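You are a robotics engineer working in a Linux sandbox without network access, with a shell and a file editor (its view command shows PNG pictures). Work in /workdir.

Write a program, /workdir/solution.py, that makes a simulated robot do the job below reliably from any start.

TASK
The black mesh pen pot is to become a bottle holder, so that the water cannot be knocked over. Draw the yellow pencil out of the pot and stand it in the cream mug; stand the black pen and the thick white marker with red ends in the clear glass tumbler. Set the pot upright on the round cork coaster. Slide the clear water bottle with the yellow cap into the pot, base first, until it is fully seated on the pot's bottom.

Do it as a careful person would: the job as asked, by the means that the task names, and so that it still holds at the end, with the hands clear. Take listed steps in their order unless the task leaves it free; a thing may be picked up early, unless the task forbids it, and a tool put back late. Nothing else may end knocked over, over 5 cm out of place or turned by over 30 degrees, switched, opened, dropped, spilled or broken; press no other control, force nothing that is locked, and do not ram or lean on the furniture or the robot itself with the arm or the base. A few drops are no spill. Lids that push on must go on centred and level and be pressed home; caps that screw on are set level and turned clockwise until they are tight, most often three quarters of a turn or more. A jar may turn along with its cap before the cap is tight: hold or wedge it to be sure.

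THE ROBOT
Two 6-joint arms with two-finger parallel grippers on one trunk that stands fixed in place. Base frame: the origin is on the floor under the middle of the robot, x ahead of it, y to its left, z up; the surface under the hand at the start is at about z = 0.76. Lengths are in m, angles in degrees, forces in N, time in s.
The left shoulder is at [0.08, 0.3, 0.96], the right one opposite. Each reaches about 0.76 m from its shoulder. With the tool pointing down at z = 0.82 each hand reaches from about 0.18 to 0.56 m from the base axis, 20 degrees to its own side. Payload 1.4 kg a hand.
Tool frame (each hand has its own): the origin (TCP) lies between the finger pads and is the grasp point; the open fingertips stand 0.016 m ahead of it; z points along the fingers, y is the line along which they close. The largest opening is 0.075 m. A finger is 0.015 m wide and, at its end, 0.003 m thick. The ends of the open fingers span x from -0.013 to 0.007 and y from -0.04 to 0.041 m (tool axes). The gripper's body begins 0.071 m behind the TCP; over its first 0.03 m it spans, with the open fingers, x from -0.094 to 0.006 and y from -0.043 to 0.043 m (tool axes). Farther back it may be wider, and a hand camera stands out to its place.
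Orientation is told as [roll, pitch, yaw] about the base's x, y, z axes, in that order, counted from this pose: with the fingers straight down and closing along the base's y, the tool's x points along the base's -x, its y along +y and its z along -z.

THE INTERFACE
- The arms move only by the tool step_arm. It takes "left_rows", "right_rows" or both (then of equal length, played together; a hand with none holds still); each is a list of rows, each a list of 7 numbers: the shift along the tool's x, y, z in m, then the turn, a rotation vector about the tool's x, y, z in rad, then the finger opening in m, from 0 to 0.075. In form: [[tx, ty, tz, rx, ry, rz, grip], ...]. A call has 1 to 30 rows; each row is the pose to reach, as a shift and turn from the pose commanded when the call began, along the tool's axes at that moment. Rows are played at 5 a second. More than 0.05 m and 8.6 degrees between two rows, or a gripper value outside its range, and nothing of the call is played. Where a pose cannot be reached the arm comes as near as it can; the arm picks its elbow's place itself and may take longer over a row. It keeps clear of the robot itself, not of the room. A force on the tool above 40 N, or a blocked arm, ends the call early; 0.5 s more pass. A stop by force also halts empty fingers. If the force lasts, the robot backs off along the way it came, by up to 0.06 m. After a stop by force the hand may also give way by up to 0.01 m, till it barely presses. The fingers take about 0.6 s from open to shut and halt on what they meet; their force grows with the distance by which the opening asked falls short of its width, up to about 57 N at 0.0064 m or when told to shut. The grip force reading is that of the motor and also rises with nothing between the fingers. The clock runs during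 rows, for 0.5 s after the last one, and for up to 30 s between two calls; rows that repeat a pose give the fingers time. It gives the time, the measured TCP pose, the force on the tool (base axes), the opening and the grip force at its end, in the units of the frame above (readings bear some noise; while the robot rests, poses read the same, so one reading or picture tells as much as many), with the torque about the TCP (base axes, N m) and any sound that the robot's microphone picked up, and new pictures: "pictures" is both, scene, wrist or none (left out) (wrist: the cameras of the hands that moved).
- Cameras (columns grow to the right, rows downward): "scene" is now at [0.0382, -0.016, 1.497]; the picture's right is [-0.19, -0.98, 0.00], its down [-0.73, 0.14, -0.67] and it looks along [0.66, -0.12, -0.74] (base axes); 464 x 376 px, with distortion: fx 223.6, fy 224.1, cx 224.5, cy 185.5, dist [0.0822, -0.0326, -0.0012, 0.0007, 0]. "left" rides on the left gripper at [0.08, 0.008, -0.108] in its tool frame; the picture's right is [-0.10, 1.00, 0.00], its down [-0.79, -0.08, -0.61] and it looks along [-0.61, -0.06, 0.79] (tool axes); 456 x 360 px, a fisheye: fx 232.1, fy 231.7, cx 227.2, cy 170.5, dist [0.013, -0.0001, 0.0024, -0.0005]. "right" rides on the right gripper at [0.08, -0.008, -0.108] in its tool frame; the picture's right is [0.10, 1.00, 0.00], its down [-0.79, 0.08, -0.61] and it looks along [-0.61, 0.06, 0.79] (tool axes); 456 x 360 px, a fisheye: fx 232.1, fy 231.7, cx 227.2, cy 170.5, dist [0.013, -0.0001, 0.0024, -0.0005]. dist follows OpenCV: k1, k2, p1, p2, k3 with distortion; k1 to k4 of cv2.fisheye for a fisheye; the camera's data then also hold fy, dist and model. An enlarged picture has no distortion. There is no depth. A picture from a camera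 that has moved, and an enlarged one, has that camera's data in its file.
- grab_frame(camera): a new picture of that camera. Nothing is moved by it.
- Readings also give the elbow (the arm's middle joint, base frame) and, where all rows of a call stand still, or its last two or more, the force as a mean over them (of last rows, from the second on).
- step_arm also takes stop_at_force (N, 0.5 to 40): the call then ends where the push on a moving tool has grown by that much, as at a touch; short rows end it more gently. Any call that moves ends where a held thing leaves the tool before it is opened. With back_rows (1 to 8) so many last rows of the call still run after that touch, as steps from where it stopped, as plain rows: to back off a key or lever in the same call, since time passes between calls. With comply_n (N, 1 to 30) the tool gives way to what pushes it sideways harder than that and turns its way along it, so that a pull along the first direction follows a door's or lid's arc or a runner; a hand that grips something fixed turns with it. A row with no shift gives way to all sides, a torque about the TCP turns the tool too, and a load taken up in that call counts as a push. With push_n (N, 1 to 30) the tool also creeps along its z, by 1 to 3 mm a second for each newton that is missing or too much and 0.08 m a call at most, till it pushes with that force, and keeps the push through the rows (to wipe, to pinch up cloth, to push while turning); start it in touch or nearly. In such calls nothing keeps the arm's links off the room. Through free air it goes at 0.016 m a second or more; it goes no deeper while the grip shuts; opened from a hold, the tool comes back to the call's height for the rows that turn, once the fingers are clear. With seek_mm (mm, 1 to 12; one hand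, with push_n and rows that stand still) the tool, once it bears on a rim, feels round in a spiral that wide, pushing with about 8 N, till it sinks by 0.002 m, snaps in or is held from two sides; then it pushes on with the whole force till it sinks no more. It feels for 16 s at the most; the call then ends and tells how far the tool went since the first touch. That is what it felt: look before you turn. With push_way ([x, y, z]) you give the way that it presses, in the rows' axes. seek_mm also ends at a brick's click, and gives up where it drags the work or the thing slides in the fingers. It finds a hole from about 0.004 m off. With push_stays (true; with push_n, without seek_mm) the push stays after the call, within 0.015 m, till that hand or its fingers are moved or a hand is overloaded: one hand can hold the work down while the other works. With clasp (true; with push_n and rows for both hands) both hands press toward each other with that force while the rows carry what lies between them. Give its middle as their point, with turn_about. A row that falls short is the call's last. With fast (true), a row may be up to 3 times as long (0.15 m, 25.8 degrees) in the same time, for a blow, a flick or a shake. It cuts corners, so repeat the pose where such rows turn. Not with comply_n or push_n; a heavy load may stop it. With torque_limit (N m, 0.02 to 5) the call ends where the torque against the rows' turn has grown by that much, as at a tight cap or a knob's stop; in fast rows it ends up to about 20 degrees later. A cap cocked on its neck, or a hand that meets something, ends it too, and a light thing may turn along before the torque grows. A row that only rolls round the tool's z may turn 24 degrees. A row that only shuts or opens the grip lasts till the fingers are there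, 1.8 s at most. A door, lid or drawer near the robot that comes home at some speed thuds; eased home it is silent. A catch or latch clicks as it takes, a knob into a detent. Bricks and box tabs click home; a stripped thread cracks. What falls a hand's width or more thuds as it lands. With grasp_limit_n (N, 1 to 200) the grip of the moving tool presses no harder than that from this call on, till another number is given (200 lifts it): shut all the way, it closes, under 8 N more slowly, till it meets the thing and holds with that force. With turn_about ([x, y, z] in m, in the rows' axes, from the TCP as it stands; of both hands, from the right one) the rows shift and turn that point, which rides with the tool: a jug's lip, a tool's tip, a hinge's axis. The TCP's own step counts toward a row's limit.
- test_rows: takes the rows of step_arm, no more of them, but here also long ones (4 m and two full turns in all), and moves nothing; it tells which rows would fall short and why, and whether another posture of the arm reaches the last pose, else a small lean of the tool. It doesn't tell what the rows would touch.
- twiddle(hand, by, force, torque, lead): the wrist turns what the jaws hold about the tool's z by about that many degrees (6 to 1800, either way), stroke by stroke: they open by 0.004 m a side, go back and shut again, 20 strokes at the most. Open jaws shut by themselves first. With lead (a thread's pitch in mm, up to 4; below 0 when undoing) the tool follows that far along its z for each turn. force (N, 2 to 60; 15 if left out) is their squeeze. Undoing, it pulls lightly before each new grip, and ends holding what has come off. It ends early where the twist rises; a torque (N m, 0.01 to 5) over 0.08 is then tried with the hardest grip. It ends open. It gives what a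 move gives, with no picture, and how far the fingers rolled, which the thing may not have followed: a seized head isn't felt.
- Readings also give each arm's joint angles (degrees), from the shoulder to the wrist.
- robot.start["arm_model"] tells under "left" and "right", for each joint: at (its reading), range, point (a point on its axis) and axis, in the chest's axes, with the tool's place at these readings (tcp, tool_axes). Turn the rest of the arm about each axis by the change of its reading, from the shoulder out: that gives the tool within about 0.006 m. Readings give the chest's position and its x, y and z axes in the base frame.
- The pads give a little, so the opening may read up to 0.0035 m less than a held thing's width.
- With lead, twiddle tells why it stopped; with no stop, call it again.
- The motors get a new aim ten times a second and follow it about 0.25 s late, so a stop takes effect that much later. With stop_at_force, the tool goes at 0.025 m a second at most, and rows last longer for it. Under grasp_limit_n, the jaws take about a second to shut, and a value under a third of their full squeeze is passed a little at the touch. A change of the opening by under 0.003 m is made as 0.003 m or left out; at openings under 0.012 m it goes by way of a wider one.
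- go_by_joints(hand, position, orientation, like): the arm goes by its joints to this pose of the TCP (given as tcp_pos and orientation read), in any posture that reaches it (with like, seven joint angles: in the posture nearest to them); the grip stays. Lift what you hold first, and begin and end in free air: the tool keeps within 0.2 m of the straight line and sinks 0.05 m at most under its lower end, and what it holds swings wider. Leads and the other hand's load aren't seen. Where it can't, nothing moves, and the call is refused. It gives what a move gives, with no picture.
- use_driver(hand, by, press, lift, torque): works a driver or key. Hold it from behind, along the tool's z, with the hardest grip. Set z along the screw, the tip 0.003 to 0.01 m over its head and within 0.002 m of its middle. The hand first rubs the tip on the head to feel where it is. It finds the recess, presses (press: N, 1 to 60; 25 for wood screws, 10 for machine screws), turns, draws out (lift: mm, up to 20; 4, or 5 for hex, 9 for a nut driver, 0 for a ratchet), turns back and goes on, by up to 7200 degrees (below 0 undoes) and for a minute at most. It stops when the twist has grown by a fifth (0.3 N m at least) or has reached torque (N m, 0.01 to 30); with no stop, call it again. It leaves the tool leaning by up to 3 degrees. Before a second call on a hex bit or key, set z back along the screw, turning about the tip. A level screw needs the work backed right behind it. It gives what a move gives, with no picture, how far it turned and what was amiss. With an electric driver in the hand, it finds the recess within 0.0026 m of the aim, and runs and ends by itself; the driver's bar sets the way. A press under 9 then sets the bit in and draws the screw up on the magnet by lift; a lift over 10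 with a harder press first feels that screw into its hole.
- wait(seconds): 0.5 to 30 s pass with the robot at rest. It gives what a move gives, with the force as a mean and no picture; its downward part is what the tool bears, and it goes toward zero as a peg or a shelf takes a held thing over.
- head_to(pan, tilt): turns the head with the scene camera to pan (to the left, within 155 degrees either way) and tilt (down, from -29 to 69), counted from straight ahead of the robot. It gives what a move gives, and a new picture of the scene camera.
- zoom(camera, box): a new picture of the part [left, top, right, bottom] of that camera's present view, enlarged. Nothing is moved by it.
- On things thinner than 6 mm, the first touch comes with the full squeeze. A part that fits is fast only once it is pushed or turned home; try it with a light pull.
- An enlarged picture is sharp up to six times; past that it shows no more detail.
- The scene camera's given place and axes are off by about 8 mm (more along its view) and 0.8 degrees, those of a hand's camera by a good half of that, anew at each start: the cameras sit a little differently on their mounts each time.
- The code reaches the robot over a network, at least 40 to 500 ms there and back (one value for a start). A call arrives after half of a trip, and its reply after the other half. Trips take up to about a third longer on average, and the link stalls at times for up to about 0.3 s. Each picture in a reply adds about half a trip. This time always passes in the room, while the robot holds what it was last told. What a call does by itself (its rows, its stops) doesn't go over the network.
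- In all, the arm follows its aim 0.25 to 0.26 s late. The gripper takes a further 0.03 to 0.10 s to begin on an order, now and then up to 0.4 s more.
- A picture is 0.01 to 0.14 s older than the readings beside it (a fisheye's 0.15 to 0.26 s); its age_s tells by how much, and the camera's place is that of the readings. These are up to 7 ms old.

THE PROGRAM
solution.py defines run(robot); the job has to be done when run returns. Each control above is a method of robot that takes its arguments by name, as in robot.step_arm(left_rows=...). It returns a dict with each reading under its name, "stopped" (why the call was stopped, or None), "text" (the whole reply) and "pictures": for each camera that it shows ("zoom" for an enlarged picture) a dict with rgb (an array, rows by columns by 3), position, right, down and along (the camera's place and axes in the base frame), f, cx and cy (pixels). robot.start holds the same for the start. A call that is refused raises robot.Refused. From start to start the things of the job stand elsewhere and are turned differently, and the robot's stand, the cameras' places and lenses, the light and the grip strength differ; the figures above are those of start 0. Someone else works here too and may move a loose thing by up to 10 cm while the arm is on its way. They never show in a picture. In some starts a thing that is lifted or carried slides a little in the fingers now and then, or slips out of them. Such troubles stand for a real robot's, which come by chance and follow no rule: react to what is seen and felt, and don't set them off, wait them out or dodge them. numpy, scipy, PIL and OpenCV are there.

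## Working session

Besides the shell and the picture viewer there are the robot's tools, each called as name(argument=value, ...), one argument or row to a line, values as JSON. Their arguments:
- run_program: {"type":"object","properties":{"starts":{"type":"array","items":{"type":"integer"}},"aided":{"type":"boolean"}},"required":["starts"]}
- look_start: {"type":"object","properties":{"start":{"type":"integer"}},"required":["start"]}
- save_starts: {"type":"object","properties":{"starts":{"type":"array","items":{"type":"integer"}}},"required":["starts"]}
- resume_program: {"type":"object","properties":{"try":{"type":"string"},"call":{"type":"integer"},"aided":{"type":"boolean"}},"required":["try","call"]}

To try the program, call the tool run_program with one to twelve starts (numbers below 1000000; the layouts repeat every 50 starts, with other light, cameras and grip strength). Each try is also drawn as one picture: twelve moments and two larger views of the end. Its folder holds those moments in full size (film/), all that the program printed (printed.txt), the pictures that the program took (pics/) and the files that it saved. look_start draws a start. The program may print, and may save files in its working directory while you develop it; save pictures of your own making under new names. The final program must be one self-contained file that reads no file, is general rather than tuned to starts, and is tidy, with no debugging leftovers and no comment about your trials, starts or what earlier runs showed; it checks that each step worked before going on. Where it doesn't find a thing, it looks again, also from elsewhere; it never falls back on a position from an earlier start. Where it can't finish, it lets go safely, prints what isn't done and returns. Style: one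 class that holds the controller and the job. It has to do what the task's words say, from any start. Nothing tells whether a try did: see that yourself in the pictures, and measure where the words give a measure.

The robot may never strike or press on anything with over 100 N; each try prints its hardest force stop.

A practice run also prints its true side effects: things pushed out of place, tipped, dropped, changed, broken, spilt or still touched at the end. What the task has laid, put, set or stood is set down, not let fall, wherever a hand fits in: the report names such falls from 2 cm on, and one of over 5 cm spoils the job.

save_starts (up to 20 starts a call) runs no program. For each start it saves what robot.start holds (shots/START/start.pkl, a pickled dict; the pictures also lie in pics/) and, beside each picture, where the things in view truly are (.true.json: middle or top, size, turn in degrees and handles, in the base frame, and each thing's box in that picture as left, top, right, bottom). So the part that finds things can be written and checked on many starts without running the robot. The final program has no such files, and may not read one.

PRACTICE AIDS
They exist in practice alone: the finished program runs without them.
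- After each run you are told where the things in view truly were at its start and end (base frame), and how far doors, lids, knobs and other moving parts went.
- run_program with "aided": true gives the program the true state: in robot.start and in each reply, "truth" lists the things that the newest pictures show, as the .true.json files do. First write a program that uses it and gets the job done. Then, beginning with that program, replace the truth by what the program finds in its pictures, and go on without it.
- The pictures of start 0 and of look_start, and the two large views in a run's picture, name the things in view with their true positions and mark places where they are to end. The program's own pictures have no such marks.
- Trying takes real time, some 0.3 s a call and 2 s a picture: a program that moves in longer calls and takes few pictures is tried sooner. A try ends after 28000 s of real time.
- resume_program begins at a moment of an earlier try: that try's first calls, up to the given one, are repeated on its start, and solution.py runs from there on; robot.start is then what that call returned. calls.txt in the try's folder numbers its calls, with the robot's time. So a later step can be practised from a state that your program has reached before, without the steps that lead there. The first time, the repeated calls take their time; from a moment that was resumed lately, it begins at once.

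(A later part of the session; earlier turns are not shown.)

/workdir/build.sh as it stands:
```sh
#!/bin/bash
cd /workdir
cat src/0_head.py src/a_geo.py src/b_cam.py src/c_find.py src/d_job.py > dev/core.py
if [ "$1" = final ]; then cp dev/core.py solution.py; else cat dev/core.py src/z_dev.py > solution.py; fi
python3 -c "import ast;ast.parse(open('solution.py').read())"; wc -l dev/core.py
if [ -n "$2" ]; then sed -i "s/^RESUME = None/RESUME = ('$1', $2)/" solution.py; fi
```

run_program(
  starts=[85,86,87,88,89,100,101,102,103,104,105,106],
  aided=true,
)

```text
start 85: the program ran to its end; ended at 465 s after 350 calls; force stops 0; side effects: none; picture: runs/037_start85/film.png
truly, at the start (base frame, m): pencil middle [0.473, -0.039, 0.849], turned -60.0 degrees; mug middle [0.547, 0.256, 0.807], turned -121.0 degrees; marker pen middle [0.479, -0.08, 0.831], turned 166.0 degrees; tumbler middle [0.638, 0.013, 0.806], turned -169.0 degrees; pen middle [0.461, -0.066, 0.835], turned -5.0 degrees; pen pot middle [0.489, -0.067, 0.809], turned 59.0 degrees; coaster middle [0.594, -0.204, 0.763], turned -27.0 degrees; water bottle middle [0.523, -0.331, 0.866], turned 115.0 degrees; backtick key middle [0.49, -0.621, 0.792], slid to -0.0 (shut 0.0, open 0.004); escape key middle [0.514, -0.616, 0.795], slid to -0.0 (shut 0.0, open 0.004); tab key middle [0.473, -0.63, 0.79], slid to -0.0 (shut 0.0, open 0.004); control key middle [0.417, -0.639, 0.785], slid to -0.0 (shut 0.0, open 0.004); caps lock key middle [0.455, -0.636, 0.788], slid to -0.0 (shut 0.0, open 0.004); shift key middle [0.437, -0.645, 0.787], slid to -0.0 (shut 0.0, open 0.004); one key middle [0.494, -0.64, 0.792], slid to -0.0 (shut 0.0, open 0.004); function one key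 middle [0.518, -0.64, 0.795], slid to -0.0 (shut 0.0, open 0.004)
truly, at the end (base frame, m): pencil middle [0.56, 0.24, 0.851], turned 97.0 degrees; mug middle [0.547, 0.256, 0.807], turned -121.0 degrees; marker pen middle [0.66, 0.024, 0.84], turned -162.0 degrees; tumbler middle [0.638, 0.013, 0.806], turned -169.0 degrees; pen middle [0.613, 0.011, 0.837], turned 6.0 degrees; pen pot middle [0.596, -0.201, 0.815], turned 56.0 degrees; coaster middle [0.595, -0.204, 0.763], turned -27.0 degrees; water bottle middle [0.6, -0.202, 0.876], turned 115.0 degrees; lid middle [0.6, -0.201, 0.98], turned 115.0 degrees
truly, parts that move: backtick key slides from 0 (shut) to 4 (open) mm: -0 at the start, -0 to -0 on the way, -0 at the end; escape key slides from 0 (shut) to 4 (open) mm: -0 at the start, -0 to -0 on the way, -0 at the end; tab key slides from 0 (shut) to 4 (open) mm: -0 at the start, -0 to -0 on the way, -0 at the end; control key slides from 0 (shut) to 4 (open) mm: -0 at the start, -0 to -0 on the way, -0 at the end; caps lock key slides from 0 (shut) to 4 (open) mm: -0 at the start, -0 to -0 on the way, -0 at the end; shift key slides from 0 (shut) to 4 (open) mm: -0 at the start, -0 to -0 on the way, -0 at the end; one key slides from 0 (shut) to 4 (open) mm: -0 at the start, -0 to -0 on the way, -0 at the end; function one key slides from 0 (shut) to 4 (open) mm: -0 at the start, -0 to -0 on the way, -0 at the end
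The job is done.

start 86: the program ran to its end; ended at 565 s after 343 calls; force stops 0; side effects: none; picture: runs/037_start86/film.png
truly, at the start (base frame, m): pencil middle [0.469, 0.018, 0.849], turned 49.0 degrees; mug middle [0.507, 0.214, 0.807], turned -49.0 degrees; marker pen middle [0.506, 0.036, 0.831], turned -86.0 degrees; tumbler middle [0.678, 0.225, 0.806], turned 78.0 degrees; pen middle [0.498, 0.015, 0.835], turned 104.0 degrees; pen pot middle [0.49, 0.042, 0.809], turned 168.0 degrees; coaster middle [0.68, -0.014, 0.763], turned -34.0 degrees; water bottle middle [0.602, -0.206, 0.866], turned 125.0 degrees; lid middle [0.602, -0.206, 0.97], turned 125.0 degrees; control key middle [0.467, -0.589, 0.785], slid to -0.0 (shut 0.0, open 0.004); backtick key middle [0.54, -0.571, 0.792], slid to -0.0 (shut 0.0, open 0.004); caps lock key middle [0.505, -0.586, 0.788], slid to -0.0 (shut 0.0, open 0.004); tab key middle [0.523, -0.58, 0.79], slid to -0.0 (shut 0.0, open 0.004); shift key middle [0.487, -0.595, 0.787], slid to -0.0 (shut 0.0, open 0.004); escape key middle [0.564, -0.566, 0.795], slid to -0.0 (shut 0.0, open 0.004); meta key middle [0.472, -0.612, 0.785], slid to -0.0 (shut 0.0, open 0.004)
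truly, at the end (base frame, m): pencil middle [0.482, 0.216, 0.837], turned 48.0 degrees; mug middle [0.507, 0.214, 0.807], turned -49.0 degrees; marker pen middle [0.653, 0.227, 0.839], turned -9.0 degrees; tumbler middle [0.678, 0.225, 0.806], turned 78.0 degrees; pen middle [0.709, 0.224, 0.842], turned -177.0 degrees; pen pot middle [0.684, -0.012, 0.815], turned 175.0 degrees; coaster middle [0.681, -0.014, 0.763], turned -33.0 degrees; water bottle middle [0.683, -0.013, 0.876], turned 143.0 degrees; backtick key middle [0.54, -0.571, 0.792], slid to -0.0 (shut 0.0, open 0.004); escape key middle [0.564, -0.566, 0.795], slid to -0.0 (shut 0.0, open 0.004)
truly, parts that move: control key slides from 0 (shut) to 4 (open) mm: -0 at the start, -0 to -0 on the way, -0 at the end; backtick key slides from 0 (shut) to 4 (open) mm: -0 at the start, -0 to -0 on the way, -0 at the end; caps lock key slides from 0 (shut) to 4 (open) mm: -0 at the start, -0 to -0 on the way, -0 at the end; tab key slides from 0 (shut) to 4 (open) mm: -0 at the start, -0 to -0 on the way, -0 at the end; shift key slides from 0 (shut) to 4 (open) mm: -0 at the start, -0 to -0 on the way, -0 at the end; escape key slides from 0 (shut) to 4 (open) mm: -0 at the start, -0 to -0 on the way, -0 at the end; meta key slides from 0 (shut) to 4 (open) mm: -0 at the start, -0 to -0 on the way, -0 at the end; one key slides from 0 (shut) to 4 (open) mm: -0 at the start, -0 to -0 on the way, -0 at the end
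The job is done.

start 87: the program ran to its end; ended at 508 s after 333 calls; force stops 0; side effects: none; picture: runs/037_start87/film.png
truly, at the start (base frame, m): pencil middle [0.41, 0.098, 0.849], turned -73.0 degrees; mug middle [0.563, 0.239, 0.807], turned 86.0 degrees; marker pen middle [0.406, 0.056, 0.831], turned 153.0 degrees; tumbler middle [0.564, 0.085, 0.806], turned 144.0 degrees; pen middle [0.392, 0.074, 0.835], turned -18.0 degrees; pen pot middle [0.419, 0.067, 0.809], turned 46.0 degrees; coaster middle [0.577, -0.111, 0.763], turned -50.0 degrees; water bottle middle [0.385, -0.086, 0.866], turned -19.0 degrees; lid middle [0.385, -0.086, 0.97], turned -19.0 degrees; escape key middle [0.464, -0.566, 0.795], slid to -0.0 (shut 0.0, open 0.004); backtick key middle [0.44, -0.571, 0.792], slid to -0.0 (shut 0.0, open 0.004); tab key middle [0.423, -0.58, 0.79], slid to -0.0 (shut 0.0, open 0.004); caps lock key middle [0.405, -0.586, 0.788], slid to -0.0 (shut 0.0, open 0.004); control key middle [0.367, -0.589, 0.785], slid to -0.0 (shut 0.0, open 0.004); one key middle [0.444, -0.59, 0.792], slid to -0.0 (shut 0.0, open 0.004); shift key middle [0.387, -0.595, 0.787], slid to -0.0 (shut 0.0, open 0.004)
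truly, at the end (base frame, m): pencil middle [0.536, 0.205, 0.85], turned 25.0 degrees; mug middle [0.563, 0.239, 0.807], turned 86.0 degrees; marker pen middle [0.539, 0.081, 0.839], turned 18.0 degrees; tumbler middle [0.564, 0.085, 0.806], turned 144.0 degrees; pen middle [0.592, 0.084, 0.842], turned -180.0 degrees; pen pot middle [0.577, -0.11, 0.815], turned 53.0 degrees; coaster middle [0.577, -0.111, 0.763], turned -50.0 degrees; water bottle middle [0.578, -0.112, 0.876], turned -2.0 degrees; lid middle [0.578, -0.112, 0.98], turned -2.0 degrees; control key middle [0.367, -0.589, 0.785], slid to -0.0 (shut 0.0, open 0.004); tab key middle [0.423, -0.58, 0.79], slid to -0.0 (shut 0.0, open 0.004); caps lock key middle [0.405, -0.586, 0.788], slid to -0.0 (shut 0.0, open 0.004); shift key middle [0.387, -0.595, 0.787], slid to -0.0 (shut 0.0, open 0.004); meta key middle [0.372, -0.612, 0.785], slid to -0.0 (shut 0.0, open 0.004); alt key middle [0.376, -0.636, 0.785], slid to -0.0 (shut 0.0, open 0.004)
truly, parts that move: escape key slides from 0 (shut) to 4 (open) mm: -0 at the start, -0 to -0 on the way, -0 at the end; backtick key slides from 0 (shut) to 4 (open) mm: -0 at the start, -0 to -0 on the way, -0 at the end; tab key slides from 0 (shut) to 4 (open) mm: -0 at the start, -0 to -0 on the way, -0 at the end; caps lock key slides from 0 (shut) to 4 (open) mm: -0 at the start, -0 to -0 on the way, -0 at the end; control key slides from 0 (shut) to 4 (open) mm: -0 at the start, -0 to -0 on the way, -0 at the end; one key slides from 0 (shut) to 4 (open) mm: -0 at the start, -0 to -0 on the way, -0 at the end; shift key slides from 0 (shut) to 4 (open) mm: -0 at the start, -0 to -0 on the way, -0 at the end; function one key slides from 0 (shut) to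 4 (open) mm: -0 at the start, -0 to -0 on the way, -0 at the end
The job is done.

start 88: the program ran to its end; ended at 579 s after 329 calls; force stops 0; side effects: none; picture: runs/037_start88/film.png
truly, at the start (base frame, m): pencil middle [0.426, 0.061, 0.849], turned 31.0 degrees; mug middle [0.46, 0.261, 0.807], turned 9.0 degrees; marker pen middle [0.466, 0.067, 0.831], turned -103.0 degrees; tumbler middle [0.654, 0.107, 0.806], turned -18.0 degrees; pen middle [0.452, 0.049, 0.835], turned 86.0 degrees; pen pot middle [0.453, 0.077, 0.809], turned 151.0 degrees; coaster middle [0.635, -0.043, 0.763], turned -100.0 degrees; water bottle middle [0.607, -0.157, 0.866], turned -159.0 degrees; lid middle [0.607, -0.157, 0.97], turned -160.0 degrees; backtick key middle [0.49, -0.571, 0.792], slid to -0.0 (shut 0.0, open 0.004); escape key middle [0.514, -0.566, 0.795], slid to -0.0 (shut 0.0, open 0.004); tab key middle [0.473, -0.58, 0.79], slid to -0.0 (shut 0.0, open 0.004); control key middle [0.417, -0.589, 0.785], slid to -0.0 (shut 0.0, open 0.004); caps lock key middle [0.455, -0.586, 0.788], slid to -0.0 (shut 0.0, open 0.004); shift key middle [0.437, -0.595, 0.787], slid to -0.0 (shut 0.0, open 0.004); one key middle [0.494, -0.59, 0.792], slid to -0.0 (shut 0.0, open 0.004)
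truly, at the end (base frame, m): pencil middle [0.42, 0.236, 0.852], turned 48.0 degrees; mug middle [0.46, 0.261, 0.807], turned 9.0 degrees; marker pen middle [0.675, 0.123, 0.839], turned -124.0 degrees; tumbler middle [0.654, 0.107, 0.806], turned -18.0 degrees; pen middle [0.634, 0.085, 0.841], turned 44.0 degrees; pen pot middle [0.636, -0.04, 0.815], turned 153.0 degrees; coaster middle [0.636, -0.042, 0.763], turned -100.0 degrees; water bottle middle [0.638, -0.039, 0.876], turned -161.0 degrees; control key middle [0.417, -0.589, 0.785], slid to -0.0 (shut 0.0, open 0.004); shift key middle [0.437, -0.595, 0.787], slid to -0.0 (shut 0.0, open 0.004); meta key middle [0.422, -0.612, 0.785], slid to -0.0 (shut 0.0, open 0.004); lid middle [0.638, -0.039, 0.98], turned -161.0 degrees; alt key middle [0.426, -0.636, 0.785], slid to -0.0 (shut 0.0, open 0.004)
truly, parts that move: backtick key slides from 0 (shut) to 4 (open) mm: -0 at the start, -0 to -0 on the way, -0 at the end; escape key slides from 0 (shut) to 4 (open) mm: -0 at the start, -0 to -0 on the way, -0 at the end; tab key slides from 0 (shut) to 4 (open) mm: -0 at the start, -0 to -0 on the way, -0 at the end; control key slides from 0 (shut) to 4 (open) mm: -0 at the start, -0 to -0 on the way, -0 at the end; caps lock key slides from 0 (shut) to 4 (open) mm: -0 at the start, -0 to -0 on the way, -0 at the end; shift key slides from 0 (shut) to 4 (open) mm: -0 at the start, -0 to -0 on the way, -0 at the end; one key slides from 0 (shut) to 4 (open) mm: -0 at the start, -0 to -0 on the way, -0 at the end; monitor power button slides from 0 (shut) to 2 (open) mm: -0 at the start, -0 to -0 on the way, -0 at the end
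The job is done.

start 89: the program ran to its end; ended at 569 s after 342 calls; force stops 0; side effects: none; picture: runs/037_start89/film.png
truly, at the start (base frame, m): pencil middle [0.431, 0.029, 0.849], turned 66.0 degrees; mug middle [0.563, 0.192, 0.807], turned -8.0 degrees; marker pen middle [0.461, 0.057, 0.831], turned -69.0 degrees; tumbler middle [0.571, 0.059, 0.806], turned -175.0 degrees; pen middle [0.459, 0.034, 0.835], turned 121.0 degrees; pen pot middle [0.444, 0.058, 0.809], turned -175.0 degrees; coaster middle [0.551, -0.068, 0.763], turned -52.0 degrees; water bottle middle [0.484, -0.267, 0.866], turned -7.0 degrees; lid middle [0.484, -0.267, 0.97], turned -7.0 degrees; control key middle [0.417, -0.639, 0.785], slid to -0.0 (shut 0.0, open 0.004); caps lock key middle [0.455, -0.636, 0.788], slid to -0.0 (shut 0.0, open 0.004); tab key middle [0.473, -0.63, 0.79], slid to -0.0 (shut 0.0, open 0.004); shift key middle [0.437, -0.645, 0.787], slid to -0.0 (shut 0.0, open 0.004); backtick key middle [0.49, -0.621, 0.792], slid to -0.0 (shut 0.0, open 0.004); escape key middle [0.514, -0.616, 0.795], slid to -0.0 (shut 0.0, open 0.004); meta key middle [0.422, -0.662, 0.785], slid to -0.0 (shut 0.0, open 0.004)
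truly, at the end (base frame, m): pencil middle [0.522, 0.174, 0.851], turned 41.0 degrees; mug middle [0.563, 0.192, 0.807], turned -8.0 degrees; marker pen middle [0.554, 0.042, 0.84], turned 46.0 degrees; tumbler middle [0.571, 0.059, 0.806], turned -175.0 degrees; pen middle [0.594, 0.076, 0.842], turned -148.0 degrees; pen pot middle [0.554, -0.065, 0.815], turned 177.0 degrees; coaster middle [0.552, -0.067, 0.763], turned -52.0 degrees; water bottle middle [0.558, -0.065, 0.876], turned -16.0 degrees; lid middle [0.558, -0.065, 0.98], turned -16.0 degrees; control key middle [0.417, -0.639, 0.785], slid to -0.0 (shut 0.0, open 0.004)
truly, parts that move: control key slides from 0 (shut) to 4 (open) mm: -0 at the start, -0 to -0 on the way, -0 at the end; caps lock key slides from 0 (shut) to 4 (open) mm: -0 at the start, -0 to -0 on the way, -0 at the end; tab key slides from 0 (shut) to 4 (open) mm: -0 at the start, -0 to -0 on the way, -0 at the end; shift key slides from 0 (shut) to 4 (open) mm: -0 at the start, -0 to -0 on the way, -0 at the end; backtick key slides from 0 (shut) to 4 (open) mm: -0 at the start, -0 to -0 on the way, -0 at the end; escape key slides from 0 (shut) to 4 (open) mm: -0 at the start, -0 to -0 on the way, -0 at the end; meta key slides from 0 (shut) to 4 (open) mm: -0 at the start, -0 to -0 on the way, -0 at the end; one key slides from 0 (shut) to 4 (open) mm: -0 at the start, -0 to -0 on the way, -0 at the end
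The job is done.

start 100: the program ran to its end; ended at 526 s after 332 calls; force stops 0; side effects: none; picture: runs/037_start100/film.png
truly, at the start (base frame, m): pencil middle [0.432, 0.029, 0.849], turned 48.0 degrees; mug middle [0.497, 0.199, 0.807], turned 33.0 degrees; marker pen middle [0.469, 0.047, 0.831], turned -86.0 degrees; tumbler middle [0.637, 0.178, 0.806], turned -93.0 degrees; pen middle [0.461, 0.026, 0.835], turned 103.0 degrees; pen pot middle [0.453, 0.053, 0.809], turned 168.0 degrees; coaster middle [0.642, -0.032, 0.763], turned 167.0 degrees; water bottle middle [0.524, -0.266, 0.866], turned 167.0 degrees; lid middle [0.524, -0.266, 0.97], turned 167.0 degrees; backtick key middle [0.49, -0.571, 0.792], slid to -0.0 (shut 0.0, open 0.004); escape key middle [0.514, -0.566, 0.795], slid to -0.0 (shut 0.0, open 0.004); tab key middle [0.473, -0.58, 0.79], slid to -0.0 (shut 0.0, open 0.004); control key middle [0.417, -0.589, 0.785], slid to -0.0 (shut 0.0, open 0.004); caps lock key middle [0.455, -0.586, 0.788], slid to -0.0 (shut 0.0, open 0.004); shift key middle [0.437, -0.595, 0.787], slid to -0.0 (shut 0.0, open 0.004); one key middle [0.494, -0.59, 0.792], slid to -0.0 (shut 0.0, open 0.004)
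truly, at the end (base frame, m): pencil middle [0.459, 0.169, 0.851], turned 39.0 degrees; mug middle [0.497, 0.199, 0.807], turned 33.0 degrees; marker pen middle [0.619, 0.162, 0.84], turned 37.0 degrees; tumbler middle [0.637, 0.178, 0.806], turned -93.0 degrees; pen middle [0.663, 0.193, 0.841], turned -154.0 degrees; pen pot middle [0.646, -0.03, 0.815], turned 144.0 degrees; coaster middle [0.643, -0.032, 0.763], turned 167.0 degrees; water bottle middle [0.645, -0.027, 0.876], turned 165.0 degrees; control key middle [0.417, -0.589, 0.785], slid to -0.0 (shut 0.0, open 0.004); shift key middle [0.437, -0.595, 0.787], slid to -0.0 (shut 0.0, open 0.004); meta key middle [0.422, -0.612, 0.785], slid to -0.0 (shut 0.0, open 0.004); lid middle [0.645, -0.027, 0.98], turned 165.0 degrees; alt key middle [0.426, -0.636, 0.785], slid to -0.0 (shut 0.0, open 0.004)
truly, parts that move: backtick key slides from 0 (shut) to 4 (open) mm: -0 at the start, -0 to -0 on the way, -0 at the end; escape key slides from 0 (shut) to 4 (open) mm: -0 at the start, -0 to -0 on the way, -0 at the end; tab key slides from 0 (shut) to 4 (open) mm: -0 at the start, -0 to -0 on the way, -0 at the end; control key slides from 0 (shut) to 4 (open) mm: -0 at the start, -0 to -0 on the way, -0 at the end; caps lock key slides from 0 (shut) to 4 (open) mm: -0 at the start, -0 to -0 on the way, -0 at the end; shift key slides from 0 (shut) to 4 (open) mm: -0 at the start, -0 to -0 on the way, -0 at the end; one key slides from 0 (shut) to 4 (open) mm: -0 at the start, -0 to -0 on the way, -0 at the end; monitor power button slides from 0 (shut) to 2 (open) mm: -0 at the start, -0 to -0 on the way, -0 at the end
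The job is done.

start 101: the program ran to its end; ended at 484 s after 330 calls; force stops 0; side effects: none; picture: runs/037_start101/film.png
truly, at the start (base frame, m): pencil middle [0.492, 0.098, 0.849], turned -145.0 degrees; mug middle [0.458, 0.309, 0.807], turned -110.0 degrees; marker pen middle [0.452, 0.089, 0.831], turned 80.0 degrees; tumbler middle [0.659, 0.132, 0.806], turned 33.0 degrees; pen middle [0.465, 0.108, 0.835], turned -90.0 degrees; pen pot middle [0.466, 0.08, 0.809], turned -26.0 degrees; coaster middle [0.609, -0.024, 0.763], turned -102.0 degrees; water bottle middle [0.586, -0.176, 0.866], turned -36.0 degrees; lid middle [0.586, -0.176, 0.97], turned -36.0 degrees; backtick key middle [0.49, -0.521, 0.792], slid to -0.0 (shut 0.0, open 0.004); tab key middle [0.473, -0.53, 0.79], slid to -0.0 (shut 0.0, open 0.004); control key middle [0.417, -0.539, 0.785], slid to -0.0 (shut 0.0, open 0.004); escape key middle [0.514, -0.516, 0.795], slid to -0.0 (shut 0.0, open 0.004); caps lock key middle [0.455, -0.536, 0.788], slid to -0.0 (shut 0.0, open 0.004); shift key middle [0.437, -0.545, 0.787], slid to -0.0 (shut 0.0, open 0.004); one key middle [0.494, -0.54, 0.792], slid to -0.0 (shut 0.0, open 0.004)
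truly, at the end (base frame, m): pencil middle [0.508, 0.237, 0.852], turned 108.0 degrees; mug middle [0.493, 0.249, 0.807], turned -108.0 degrees; marker pen middle [0.64, 0.115, 0.839], turned 37.0 degrees; tumbler middle [0.659, 0.132, 0.806], turned 33.0 degrees; pen middle [0.679, 0.154, 0.841], turned -132.0 degrees; pen pot middle [0.613, -0.021, 0.815], turned -20.0 degrees; coaster middle [0.61, -0.024, 0.763], turned -102.0 degrees; water bottle middle [0.613, -0.021, 0.876], turned -29.0 degrees; control key middle [0.417, -0.539, 0.785], slid to -0.0 (shut 0.0, open 0.004); caps lock key middle [0.455, -0.536, 0.788], slid to -0.0 (shut 0.0, open 0.004); shift key middle [0.437, -0.545, 0.787], slid to -0.0 (shut 0.0, open 0.004); tab key middle [0.473, -0.53, 0.79], slid to -0.0 (shut 0.0, open 0.004); backtick key middle [0.49, -0.521, 0.792], slid to -0.0 (shut 0.0, open 0.004); meta key middle [0.422, -0.562, 0.785], slid to -0.0 (shut 0.0, open 0.004); escape key middle [0.514, -0.516, 0.795], slid to -0.0 (shut 0.0, open 0.004); microphone middle [0.274, -0.703, 1.199], turned to -0.0 degrees (shut -90.0, open 90.0)
truly, parts that move: backtick key slides from 0 (shut) to 4 (open) mm: -0 at the start, -0 to -0 on the way, -0 at the end; tab key slides from 0 (shut) to 4 (open) mm: -0 at the start, -0 to -0 on the way, -0 at the end; control key slides from 0 (shut) to 4 (open) mm: -0 at the start, -0 to -0 on the way, -0 at the end; escape key slides from 0 (shut) to 4 (open) mm: -0 at the start, -0 to -0 on the way, -0 at the end; caps lock key slides from 0 (shut) to 4 (open) mm: -0 at the start, -0 to -0 on the way, -0 at the end; shift key slides from 0 (shut) to 4 (open) mm: -0 at the start, -0 to -0 on the way, -0 at the end; one key slides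 from 0 (shut) to 4 (open) mm: -0 at the start, -0 to -0 on the way, -0 at the end; function one key slides from 0 (shut) to 4 (open) mm: -0 at the start, -0 to -0 on the way, -0 at the end
The job is done.

start 102: the program ran to its end; ended at 573 s after 346 calls; force stops 0; side effects: none; picture: runs/037_start102/film.png
truly, at the start (base frame, m): pencil middle [0.495, 0.101, 0.849], turned -34.0 degrees; mug middle [0.656, 0.307, 0.807], turned 62.0 degrees; marker pen middle [0.518, 0.067, 0.831], turned -168.0 degrees; tumbler middle [0.686, 0.099, 0.806], turned 23.0 degrees; pen middle [0.495, 0.072, 0.835], turned 21.0 degrees; pen pot middle [0.521, 0.083, 0.809], turned 86.0 degrees; coaster middle [0.617, -0.129, 0.763], turned 51.0 degrees; water bottle middle [0.484, -0.292, 0.866], turned -125.0 degrees; lid middle [0.484, -0.292, 0.97], turned -126.0 degrees; control key middle [0.467, -0.589, 0.785], slid to -0.0 (shut 0.0, open 0.004); shift key middle [0.487, -0.595, 0.787], slid to -0.0 (shut 0.0, open 0.004); caps lock key middle [0.505, -0.586, 0.788], slid to -0.0 (shut 0.0, open 0.004); tab key middle [0.523, -0.58, 0.79], slid to -0.0 (shut 0.0, open 0.004); meta key middle [0.472, -0.612, 0.785], slid to -0.0 (shut 0.0, open 0.004); backtick key middle [0.54, -0.571, 0.792], slid to -0.0 (shut 0.0, open 0.004); escape key middle [0.564, -0.566, 0.795], slid to -0.0 (shut 0.0, open 0.004)
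truly, at the end (base frame, m): pencil middle [0.622, 0.275, 0.851], turned 21.0 degrees; mug middle [0.656, 0.307, 0.807], turned 62.0 degrees; marker pen middle [0.713, 0.097, 0.84], turned -175.0 degrees; tumbler middle [0.686, 0.099, 0.806], turned 23.0 degrees; pen middle [0.657, 0.099, 0.84], turned 13.0 degrees; pen pot middle [0.616, -0.128, 0.815], turned 88.0 degrees; coaster middle [0.618, -0.128, 0.763], turned 50.0 degrees; water bottle middle [0.618, -0.132, 0.876], turned -129.0 degrees; lid middle [0.618, -0.132, 0.98], turned -129.0 degrees; tab key middle [0.523, -0.58, 0.79], slid to -0.0 (shut 0.0, open 0.004); backtick key middle [0.54, -0.571, 0.792], slid to -0.0 (shut 0.0, open 0.004); escape key middle [0.564, -0.566, 0.795], slid to -0.0 (shut 0.0, open 0.004)
truly, parts that move: control key slides from 0 (shut) to 4 (open) mm: -0 at the start, -0 to -0 on the way, -0 at the end; shift key slides from 0 (shut) to 4 (open) mm: -0 at the start, -0 to -0 on the way, -0 at the end; caps lock key slides from 0 (shut) to 4 (open) mm: -0 at the start, -0 to -0 on the way, -0 at the end; tab key slides from 0 (shut) to 4 (open) mm: -0 at the start, -0 to -0 on the way, -0 at the end; meta key slides from 0 (shut) to 4 (open) mm: -0 at the start, -0 to -0 on the way, -0 at the end; backtick key slides from 0 (shut) to 4 (open) mm: -0 at the start, -0 to -0 on the way, -0 at the end; escape key slides from 0 (shut) to 4 (open) mm: -0 at the start, -0 to -0 on the way, -0 at the end; one key slides from 0 (shut) to 4 (open) mm: -0 at the start, -0 to -0 on the way, -0 at the end
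The job is done.

start 103: the program ran to its end; ended at 508 s after 328 calls; force stops 0; side effects: none; picture: runs/037_start103/film.png
truly, at the start (base frame, m): pencil middle [0.422, -0.052, 0.849], turned 127.0 degrees; mug middle [0.436, 0.188, 0.807], turned -159.0 degrees; marker pen middle [0.412, -0.012, 0.831], turned -7.0 degrees; tumbler middle [0.565, 0.1, 0.806], turned -12.0 degrees; pen middle [0.431, -0.024, 0.835], turned -178.0 degrees; pen pot middle [0.403, -0.026, 0.809], turned -114.0 degrees; coaster middle [0.548, -0.173, 0.763], turned 160.0 degrees; water bottle middle [0.392, -0.225, 0.866], turned -114.0 degrees; lid middle [0.392, -0.225, 0.97], turned -114.0 degrees; headphones middle [0.638, -0.578, 0.802], turned -90.0 degrees; headphone lead middle [0.62, -0.567, 0.77]; escape key middle [0.464, -0.616, 0.795], slid to -0.0 (shut 0.0, open 0.004); backtick key middle [0.44, -0.621, 0.792], slid to -0.0 (shut 0.0, open 0.004); memory stick middle [0.8, -0.203, 0.764], turned -78.0 degrees; tab key middle [0.423, -0.63, 0.79], slid to -0.0 (shut 0.0, open 0.004); function one key middle [0.468, -0.64, 0.795], slid to -0.0 (shut 0.0, open 0.004)
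truly, at the end (base frame, m): pencil middle [0.453, 0.164, 0.85], turned 88.0 degrees; mug middle [0.436, 0.188, 0.807], turned -159.0 degrees; marker pen middle [0.571, 0.076, 0.84], turned 98.0 degrees; tumbler middle [0.565, 0.1, 0.806], turned -12.0 degrees; pen middle [0.567, 0.129, 0.842], turned -90.0 degrees; pen pot middle [0.548, -0.171, 0.815], turned -149.0 degrees; coaster middle [0.549, -0.173, 0.763], turned 160.0 degrees; water bottle middle [0.552, -0.172, 0.876], turned -114.0 degrees; lid middle [0.552, -0.172, 0.98], turned -114.0 degrees; backtick key middle [0.44, -0.621, 0.792], slid to -0.0 (shut 0.0, open 0.004); escape key middle [0.464, -0.616, 0.795], slid to -0.0 (shut 0.0, open 0.004); tab key middle [0.423, -0.63, 0.79], slid to -0.0 (shut 0.0, open 0.004); control key middle [0.367, -0.639, 0.785], slid to -0.0 (shut 0.0, open 0.004); caps lock key middle [0.405, -0.636, 0.788], slid to -0.0 (shut 0.0, open 0.004); shift key middle [0.387, -0.645, 0.787], slid to -0.0 (shut 0.0, open 0.004)
truly, parts that move: escape key slides from 0 (shut) to 4 (open) mm: -0 at the start, -0 to -0 on the way, -0 at the end; backtick key slides from 0 (shut) to 4 (open) mm: -0 at the start, -0 to -0 on the way, -0 at the end; tab key slides from 0 (shut) to 4 (open) mm: -0 at the start, -0 to -0 on the way, -0 at the end; function one key slides from 0 (shut) to 4 (open) mm: -0 at the start, -0 to -0 on the way, -0 at the end; one key slides from 0 (shut) to 4 (open) mm: -0 at the start, -0 to -0 on the way, -0 at the end; control key slides from 0 (shut) to 4 (open) mm: -0 at the start, -0 to -0 on the way, -0 at the end; shift key slides from 0 (shut) to 4 (open) mm: -0 at the start, -0 to -0 on the way, -0 at the end; caps lock key slides from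 0 (shut) to 4 (open) mm: -0 at the start, -0 to -0 on the way, -0 at the end
The job is done.

start 104: the program ran to its end; ended at 477 s after 343 calls; force stops 0; side effects: none; picture: runs/037_start104/film.png
truly, at the start (base frame, m): pencil middle [0.559, 0.024, 0.849], turned 132.0 degrees; mug middle [0.503, 0.241, 0.807], turned -103.0 degrees; marker pen middle [0.545, 0.063, 0.831], turned -2.0 degrees; tumbler middle [0.679, 0.066, 0.806], turned 70.0 degrees; pen middle [0.566, 0.053, 0.835], turned -173.0 degrees; pen pot middle [0.538, 0.048, 0.809], turned -109.0 degrees; coaster middle [0.658, -0.107, 0.763], turned 151.0 degrees; water bottle middle [0.483, -0.322, 0.866], turned -156.0 degrees; lid middle [0.483, -0.322, 0.97], turned -156.0 degrees; control key middle [0.467, -0.639, 0.785], slid to -0.0 (shut 0.0, open 0.004); shift key middle [0.487, -0.645, 0.787], slid to -0.0 (shut 0.0, open 0.004); caps lock key middle [0.505, -0.636, 0.788], slid to -0.0 (shut 0.0, open 0.004); tab key middle [0.523, -0.63, 0.79], slid to -0.0 (shut 0.0, open 0.004); backtick key middle [0.54, -0.621, 0.792], slid to -0.0 (shut 0.0, open 0.004); meta key middle [0.472, -0.662, 0.785], slid to -0.0 (shut 0.0, open 0.004); escape key middle [0.564, -0.616, 0.795], slid to -0.0 (shut 0.0, open 0.004)
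truly, at the end (base frame, m): pencil middle [0.531, 0.239, 0.852], turned 130.0 degrees; mug middle [0.503, 0.241, 0.807], turned -103.0 degrees; marker pen middle [0.654, 0.07, 0.839], turned -17.0 degrees; tumbler middle [0.679, 0.066, 0.806], turned 70.0 degrees; pen middle [0.71, 0.063, 0.842], turned 172.0 degrees; pen pot middle [0.661, -0.105, 0.815], turned -128.0 degrees; coaster middle [0.658, -0.106, 0.763], turned 150.0 degrees; water bottle middle [0.665, -0.106, 0.876], turned -166.0 degrees; lid middle [0.665, -0.106, 0.98], turned -166.0 degrees
truly, parts that move: control key slides from 0 (shut) to 4 (open) mm: -0 at the start, -0 to -0 on the way, -0 at the end; shift key slides from 0 (shut) to 4 (open) mm: -0 at the start, -0 to -0 on the way, -0 at the end; caps lock key slides from 0 (shut) to 4 (open) mm: -0 at the start, -0 to -0 on the way, -0 at the end; tab key slides from 0 (shut) to 4 (open) mm: -0 at the start, -0 to -0 on the way, -0 at the end; backtick key slides from 0 (shut) to 4 (open) mm: -0 at the start, -0 to -0 on the way, -0 at the end; meta key slides from 0 (shut) to 4 (open) mm: -0 at the start, -0 to -0 on the way, -0 at the end; escape key slides from 0 (shut) to 4 (open) mm: -0 at the start, -0 to -0 on the way, -0 at the end; one key slides from 0 (shut) to 4 (open) mm: -0 at the start, -0 to -0 on the way, -0 at the end
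The job is done.

start 105: the program ran to its end; ended at 510 s after 352 calls; force stops 0; side effects: none; picture: runs/037_start105/film.png
truly, at the start (base frame, m): pencil middle [0.563, 0.015, 0.849], turned 151.0 degrees; mug middle [0.66, 0.236, 0.807], turned -33.0 degrees; marker pen middle [0.537, 0.048, 0.831], turned 17.0 degrees; tumbler middle [0.675, -0.003, 0.806], turned 35.0 degrees; pen middle [0.56, 0.045, 0.835], turned -154.0 degrees; pen pot middle [0.535, 0.031, 0.809], turned -90.0 degrees; coaster middle [0.527, -0.133, 0.763], turned 121.0 degrees; water bottle middle [0.581, -0.251, 0.866], turned -92.0 degrees; lid middle [0.581, -0.251, 0.97], turned -92.0 degrees; control key middle [0.467, -0.639, 0.785], slid to -0.0 (shut 0.0, open 0.004); backtick key middle [0.54, -0.621, 0.792], slid to -0.0 (shut 0.0, open 0.004); tab key middle [0.523, -0.63, 0.79], slid to -0.0 (shut 0.0, open 0.004); caps lock key middle [0.505, -0.636, 0.788], slid to -0.0 (shut 0.0, open 0.004); escape key middle [0.564, -0.616, 0.795], slid to -0.0 (shut 0.0, open 0.004); shift key middle [0.487, -0.645, 0.787], slid to -0.0 (shut 0.0, open 0.004); one key middle [0.544, -0.64, 0.792], slid to -0.0 (shut 0.0, open 0.004)
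truly, at the end (base frame, m): pencil middle [0.648, 0.215, 0.851], turned 89.0 degrees; mug middle [0.66, 0.236, 0.807], turned -33.0 degrees; marker pen middle [0.649, -0.001, 0.839], turned -6.0 degrees; tumbler middle [0.675, -0.003, 0.806], turned 35.0 degrees; pen middle [0.699, -0.021, 0.841], turned 151.0 degrees; pen pot middle [0.537, -0.133, 0.815], turned -84.0 degrees; coaster middle [0.529, -0.133, 0.763], turned 121.0 degrees; water bottle middle [0.537, -0.133, 0.876], turned -68.0 degrees; lid middle [0.537, -0.133, 0.98], turned -68.0 degrees
truly, parts that move: control key slides from 0 (shut) to 4 (open) mm: -0 at the start, -0 to -0 on the way, -0 at the end; backtick key slides from 0 (shut) to 4 (open) mm: -0 at the start, -0 to -0 on the way, -0 at the end; tab key slides from 0 (shut) to 4 (open) mm: -0 at the start, -0 to -0 on the way, -0 at the end; caps lock key slides from 0 (shut) to 4 (open) mm: -0 at the start, -0 to -0 on the way, -0 at the end; escape key slides from 0 (shut) to 4 (open) mm: -0 at the start, -0 to -0 on the way, -0 at the end; shift key slides from 0 (shut) to 4 (open) mm: -0 at the start, -0 to -0 on the way, -0 at the end; one key slides from 0 (shut) to 4 (open) mm: -0 at the start, -0 to -0 on the way, -0 at the end; monitor power button slides from 0 (shut) to 2 (open) mm: -0 at the start, -0 to -0 on the way, -0 at the end
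The job is done.

start 106: the program ran to its end; ended at 478 s after 326 calls; force stops 0; side effects: none; picture: runs/037_start106/film.png
truly, at the start (base frame, m): pencil middle [0.441, 0.175, 0.849], turned -24.0 degrees; mug middle [0.514, 0.289, 0.807], turned 89.0 degrees; marker pen middle [0.469, 0.145, 0.831], turned -158.0 degrees; tumbler middle [0.586, 0.072, 0.806], turned -132.0 degrees; pen middle [0.447, 0.146, 0.835], turned 31.0 degrees; pen pot middle [0.47, 0.162, 0.809], turned 95.0 degrees; coaster middle [0.563, -0.122, 0.763], turned -178.0 degrees; water bottle middle [0.491, -0.294, 0.866], turned -175.0 degrees; lid middle [0.491, -0.294, 0.97], turned -175.0 degrees; control key middle [0.417, -0.589, 0.785], slid to -0.0 (shut 0.0, open 0.004); caps lock key middle [0.455, -0.586, 0.788], slid to -0.0 (shut 0.0, open 0.004); shift key middle [0.437, -0.595, 0.787], slid to -0.0 (shut 0.0, open 0.004); tab key middle [0.473, -0.58, 0.79], slid to -0.0 (shut 0.0, open 0.004); backtick key middle [0.49, -0.571, 0.792], slid to -0.0 (shut 0.0, open 0.004); meta key middle [0.422, -0.612, 0.785], slid to -0.0 (shut 0.0, open 0.004); escape key middle [0.514, -0.566, 0.795], slid to -0.0 (shut 0.0, open 0.004)
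truly, at the end (base frame, m): pencil middle [0.488, 0.254, 0.851], turned 24.0 degrees; mug middle [0.514, 0.289, 0.807], turned 89.0 degrees; marker pen middle [0.602, 0.05, 0.839], turned 120.0 degrees; tumbler middle [0.586, 0.072, 0.806], turned -132.0 degrees; pen middle [0.567, 0.095, 0.841], turned -57.0 degrees; pen pot middle [0.562, -0.121, 0.815], turned 76.0 degrees; coaster middle [0.564, -0.122, 0.763], turned -179.0 degrees; water bottle middle [0.566, -0.119, 0.876], turned -178.0 degrees; lid middle [0.566, -0.119, 0.98], turned -178.0 degrees; control key middle [0.417, -0.589, 0.785], slid to -0.0 (shut 0.0, open 0.004); shift key middle [0.437, -0.595, 0.787], slid to -0.0 (shut 0.0, open 0.004); meta key middle [0.422, -0.612, 0.785], slid to -0.0 (shut 0.0, open 0.004); a key middle [0.46, -0.612, 0.788], slid to -0.0 (shut 0.0, open 0.004); z key middle [0.444, -0.625, 0.787], slid to -0.0 (shut 0.0, open 0.004)
truly, parts that move: control key slides from 0 (shut) to 4 (open) mm: -0 at the start, -0 to -0 on the way, -0 at the end; caps lock key slides from 0 (shut) to 4 (open) mm: -0 at the start, -0 to -0 on the way, -0 at the end; shift key slides from 0 (shut) to 4 (open) mm: -0 at the start, -0 to -0 on the way, -0 at the end; tab key slides from 0 (shut) to 4 (open) mm: -0 at the start, -0 to -0 on the way, -0 at the end; backtick key slides from 0 (shut) to 4 (open) mm: -0 at the start, -0 to -0 on the way, -0 at the end; meta key slides from 0 (shut) to 4 (open) mm: -0 at the start, -0 to -0 on the way, -0 at the end; escape key slides from 0 (shut) to 4 (open) mm: -0 at the start, -0 to -0 on the way, -0 at the end; one key slides from 0 (shut) to 4 (open) mm: -0 at the start, -0 to -0 on the way, -0 at the end
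The job is done.
```

```bash
cd /workdir && grep -H -E 'TRUE|TEXT|STALL|RISEN|PRINT Set' runs/037*/dev.txt | cut -c1-200; ./build.sh final; grep -n -i -E 'truth|open\(|pickle|debug' solution.py
```

```text
runs/037_start101/dev.txt:   TRUE move mug [ 35. -60.   0.] tilt 0 call 1
runs/037_start105/dev.txt:[305 444/1167s] STALL [ 4.2  0.6 77.3  0.4 -2.2 -0. ] lead [-2.  -0.3 -0.5  0.1  0.4  0.4]
1563 dev/core.py
```

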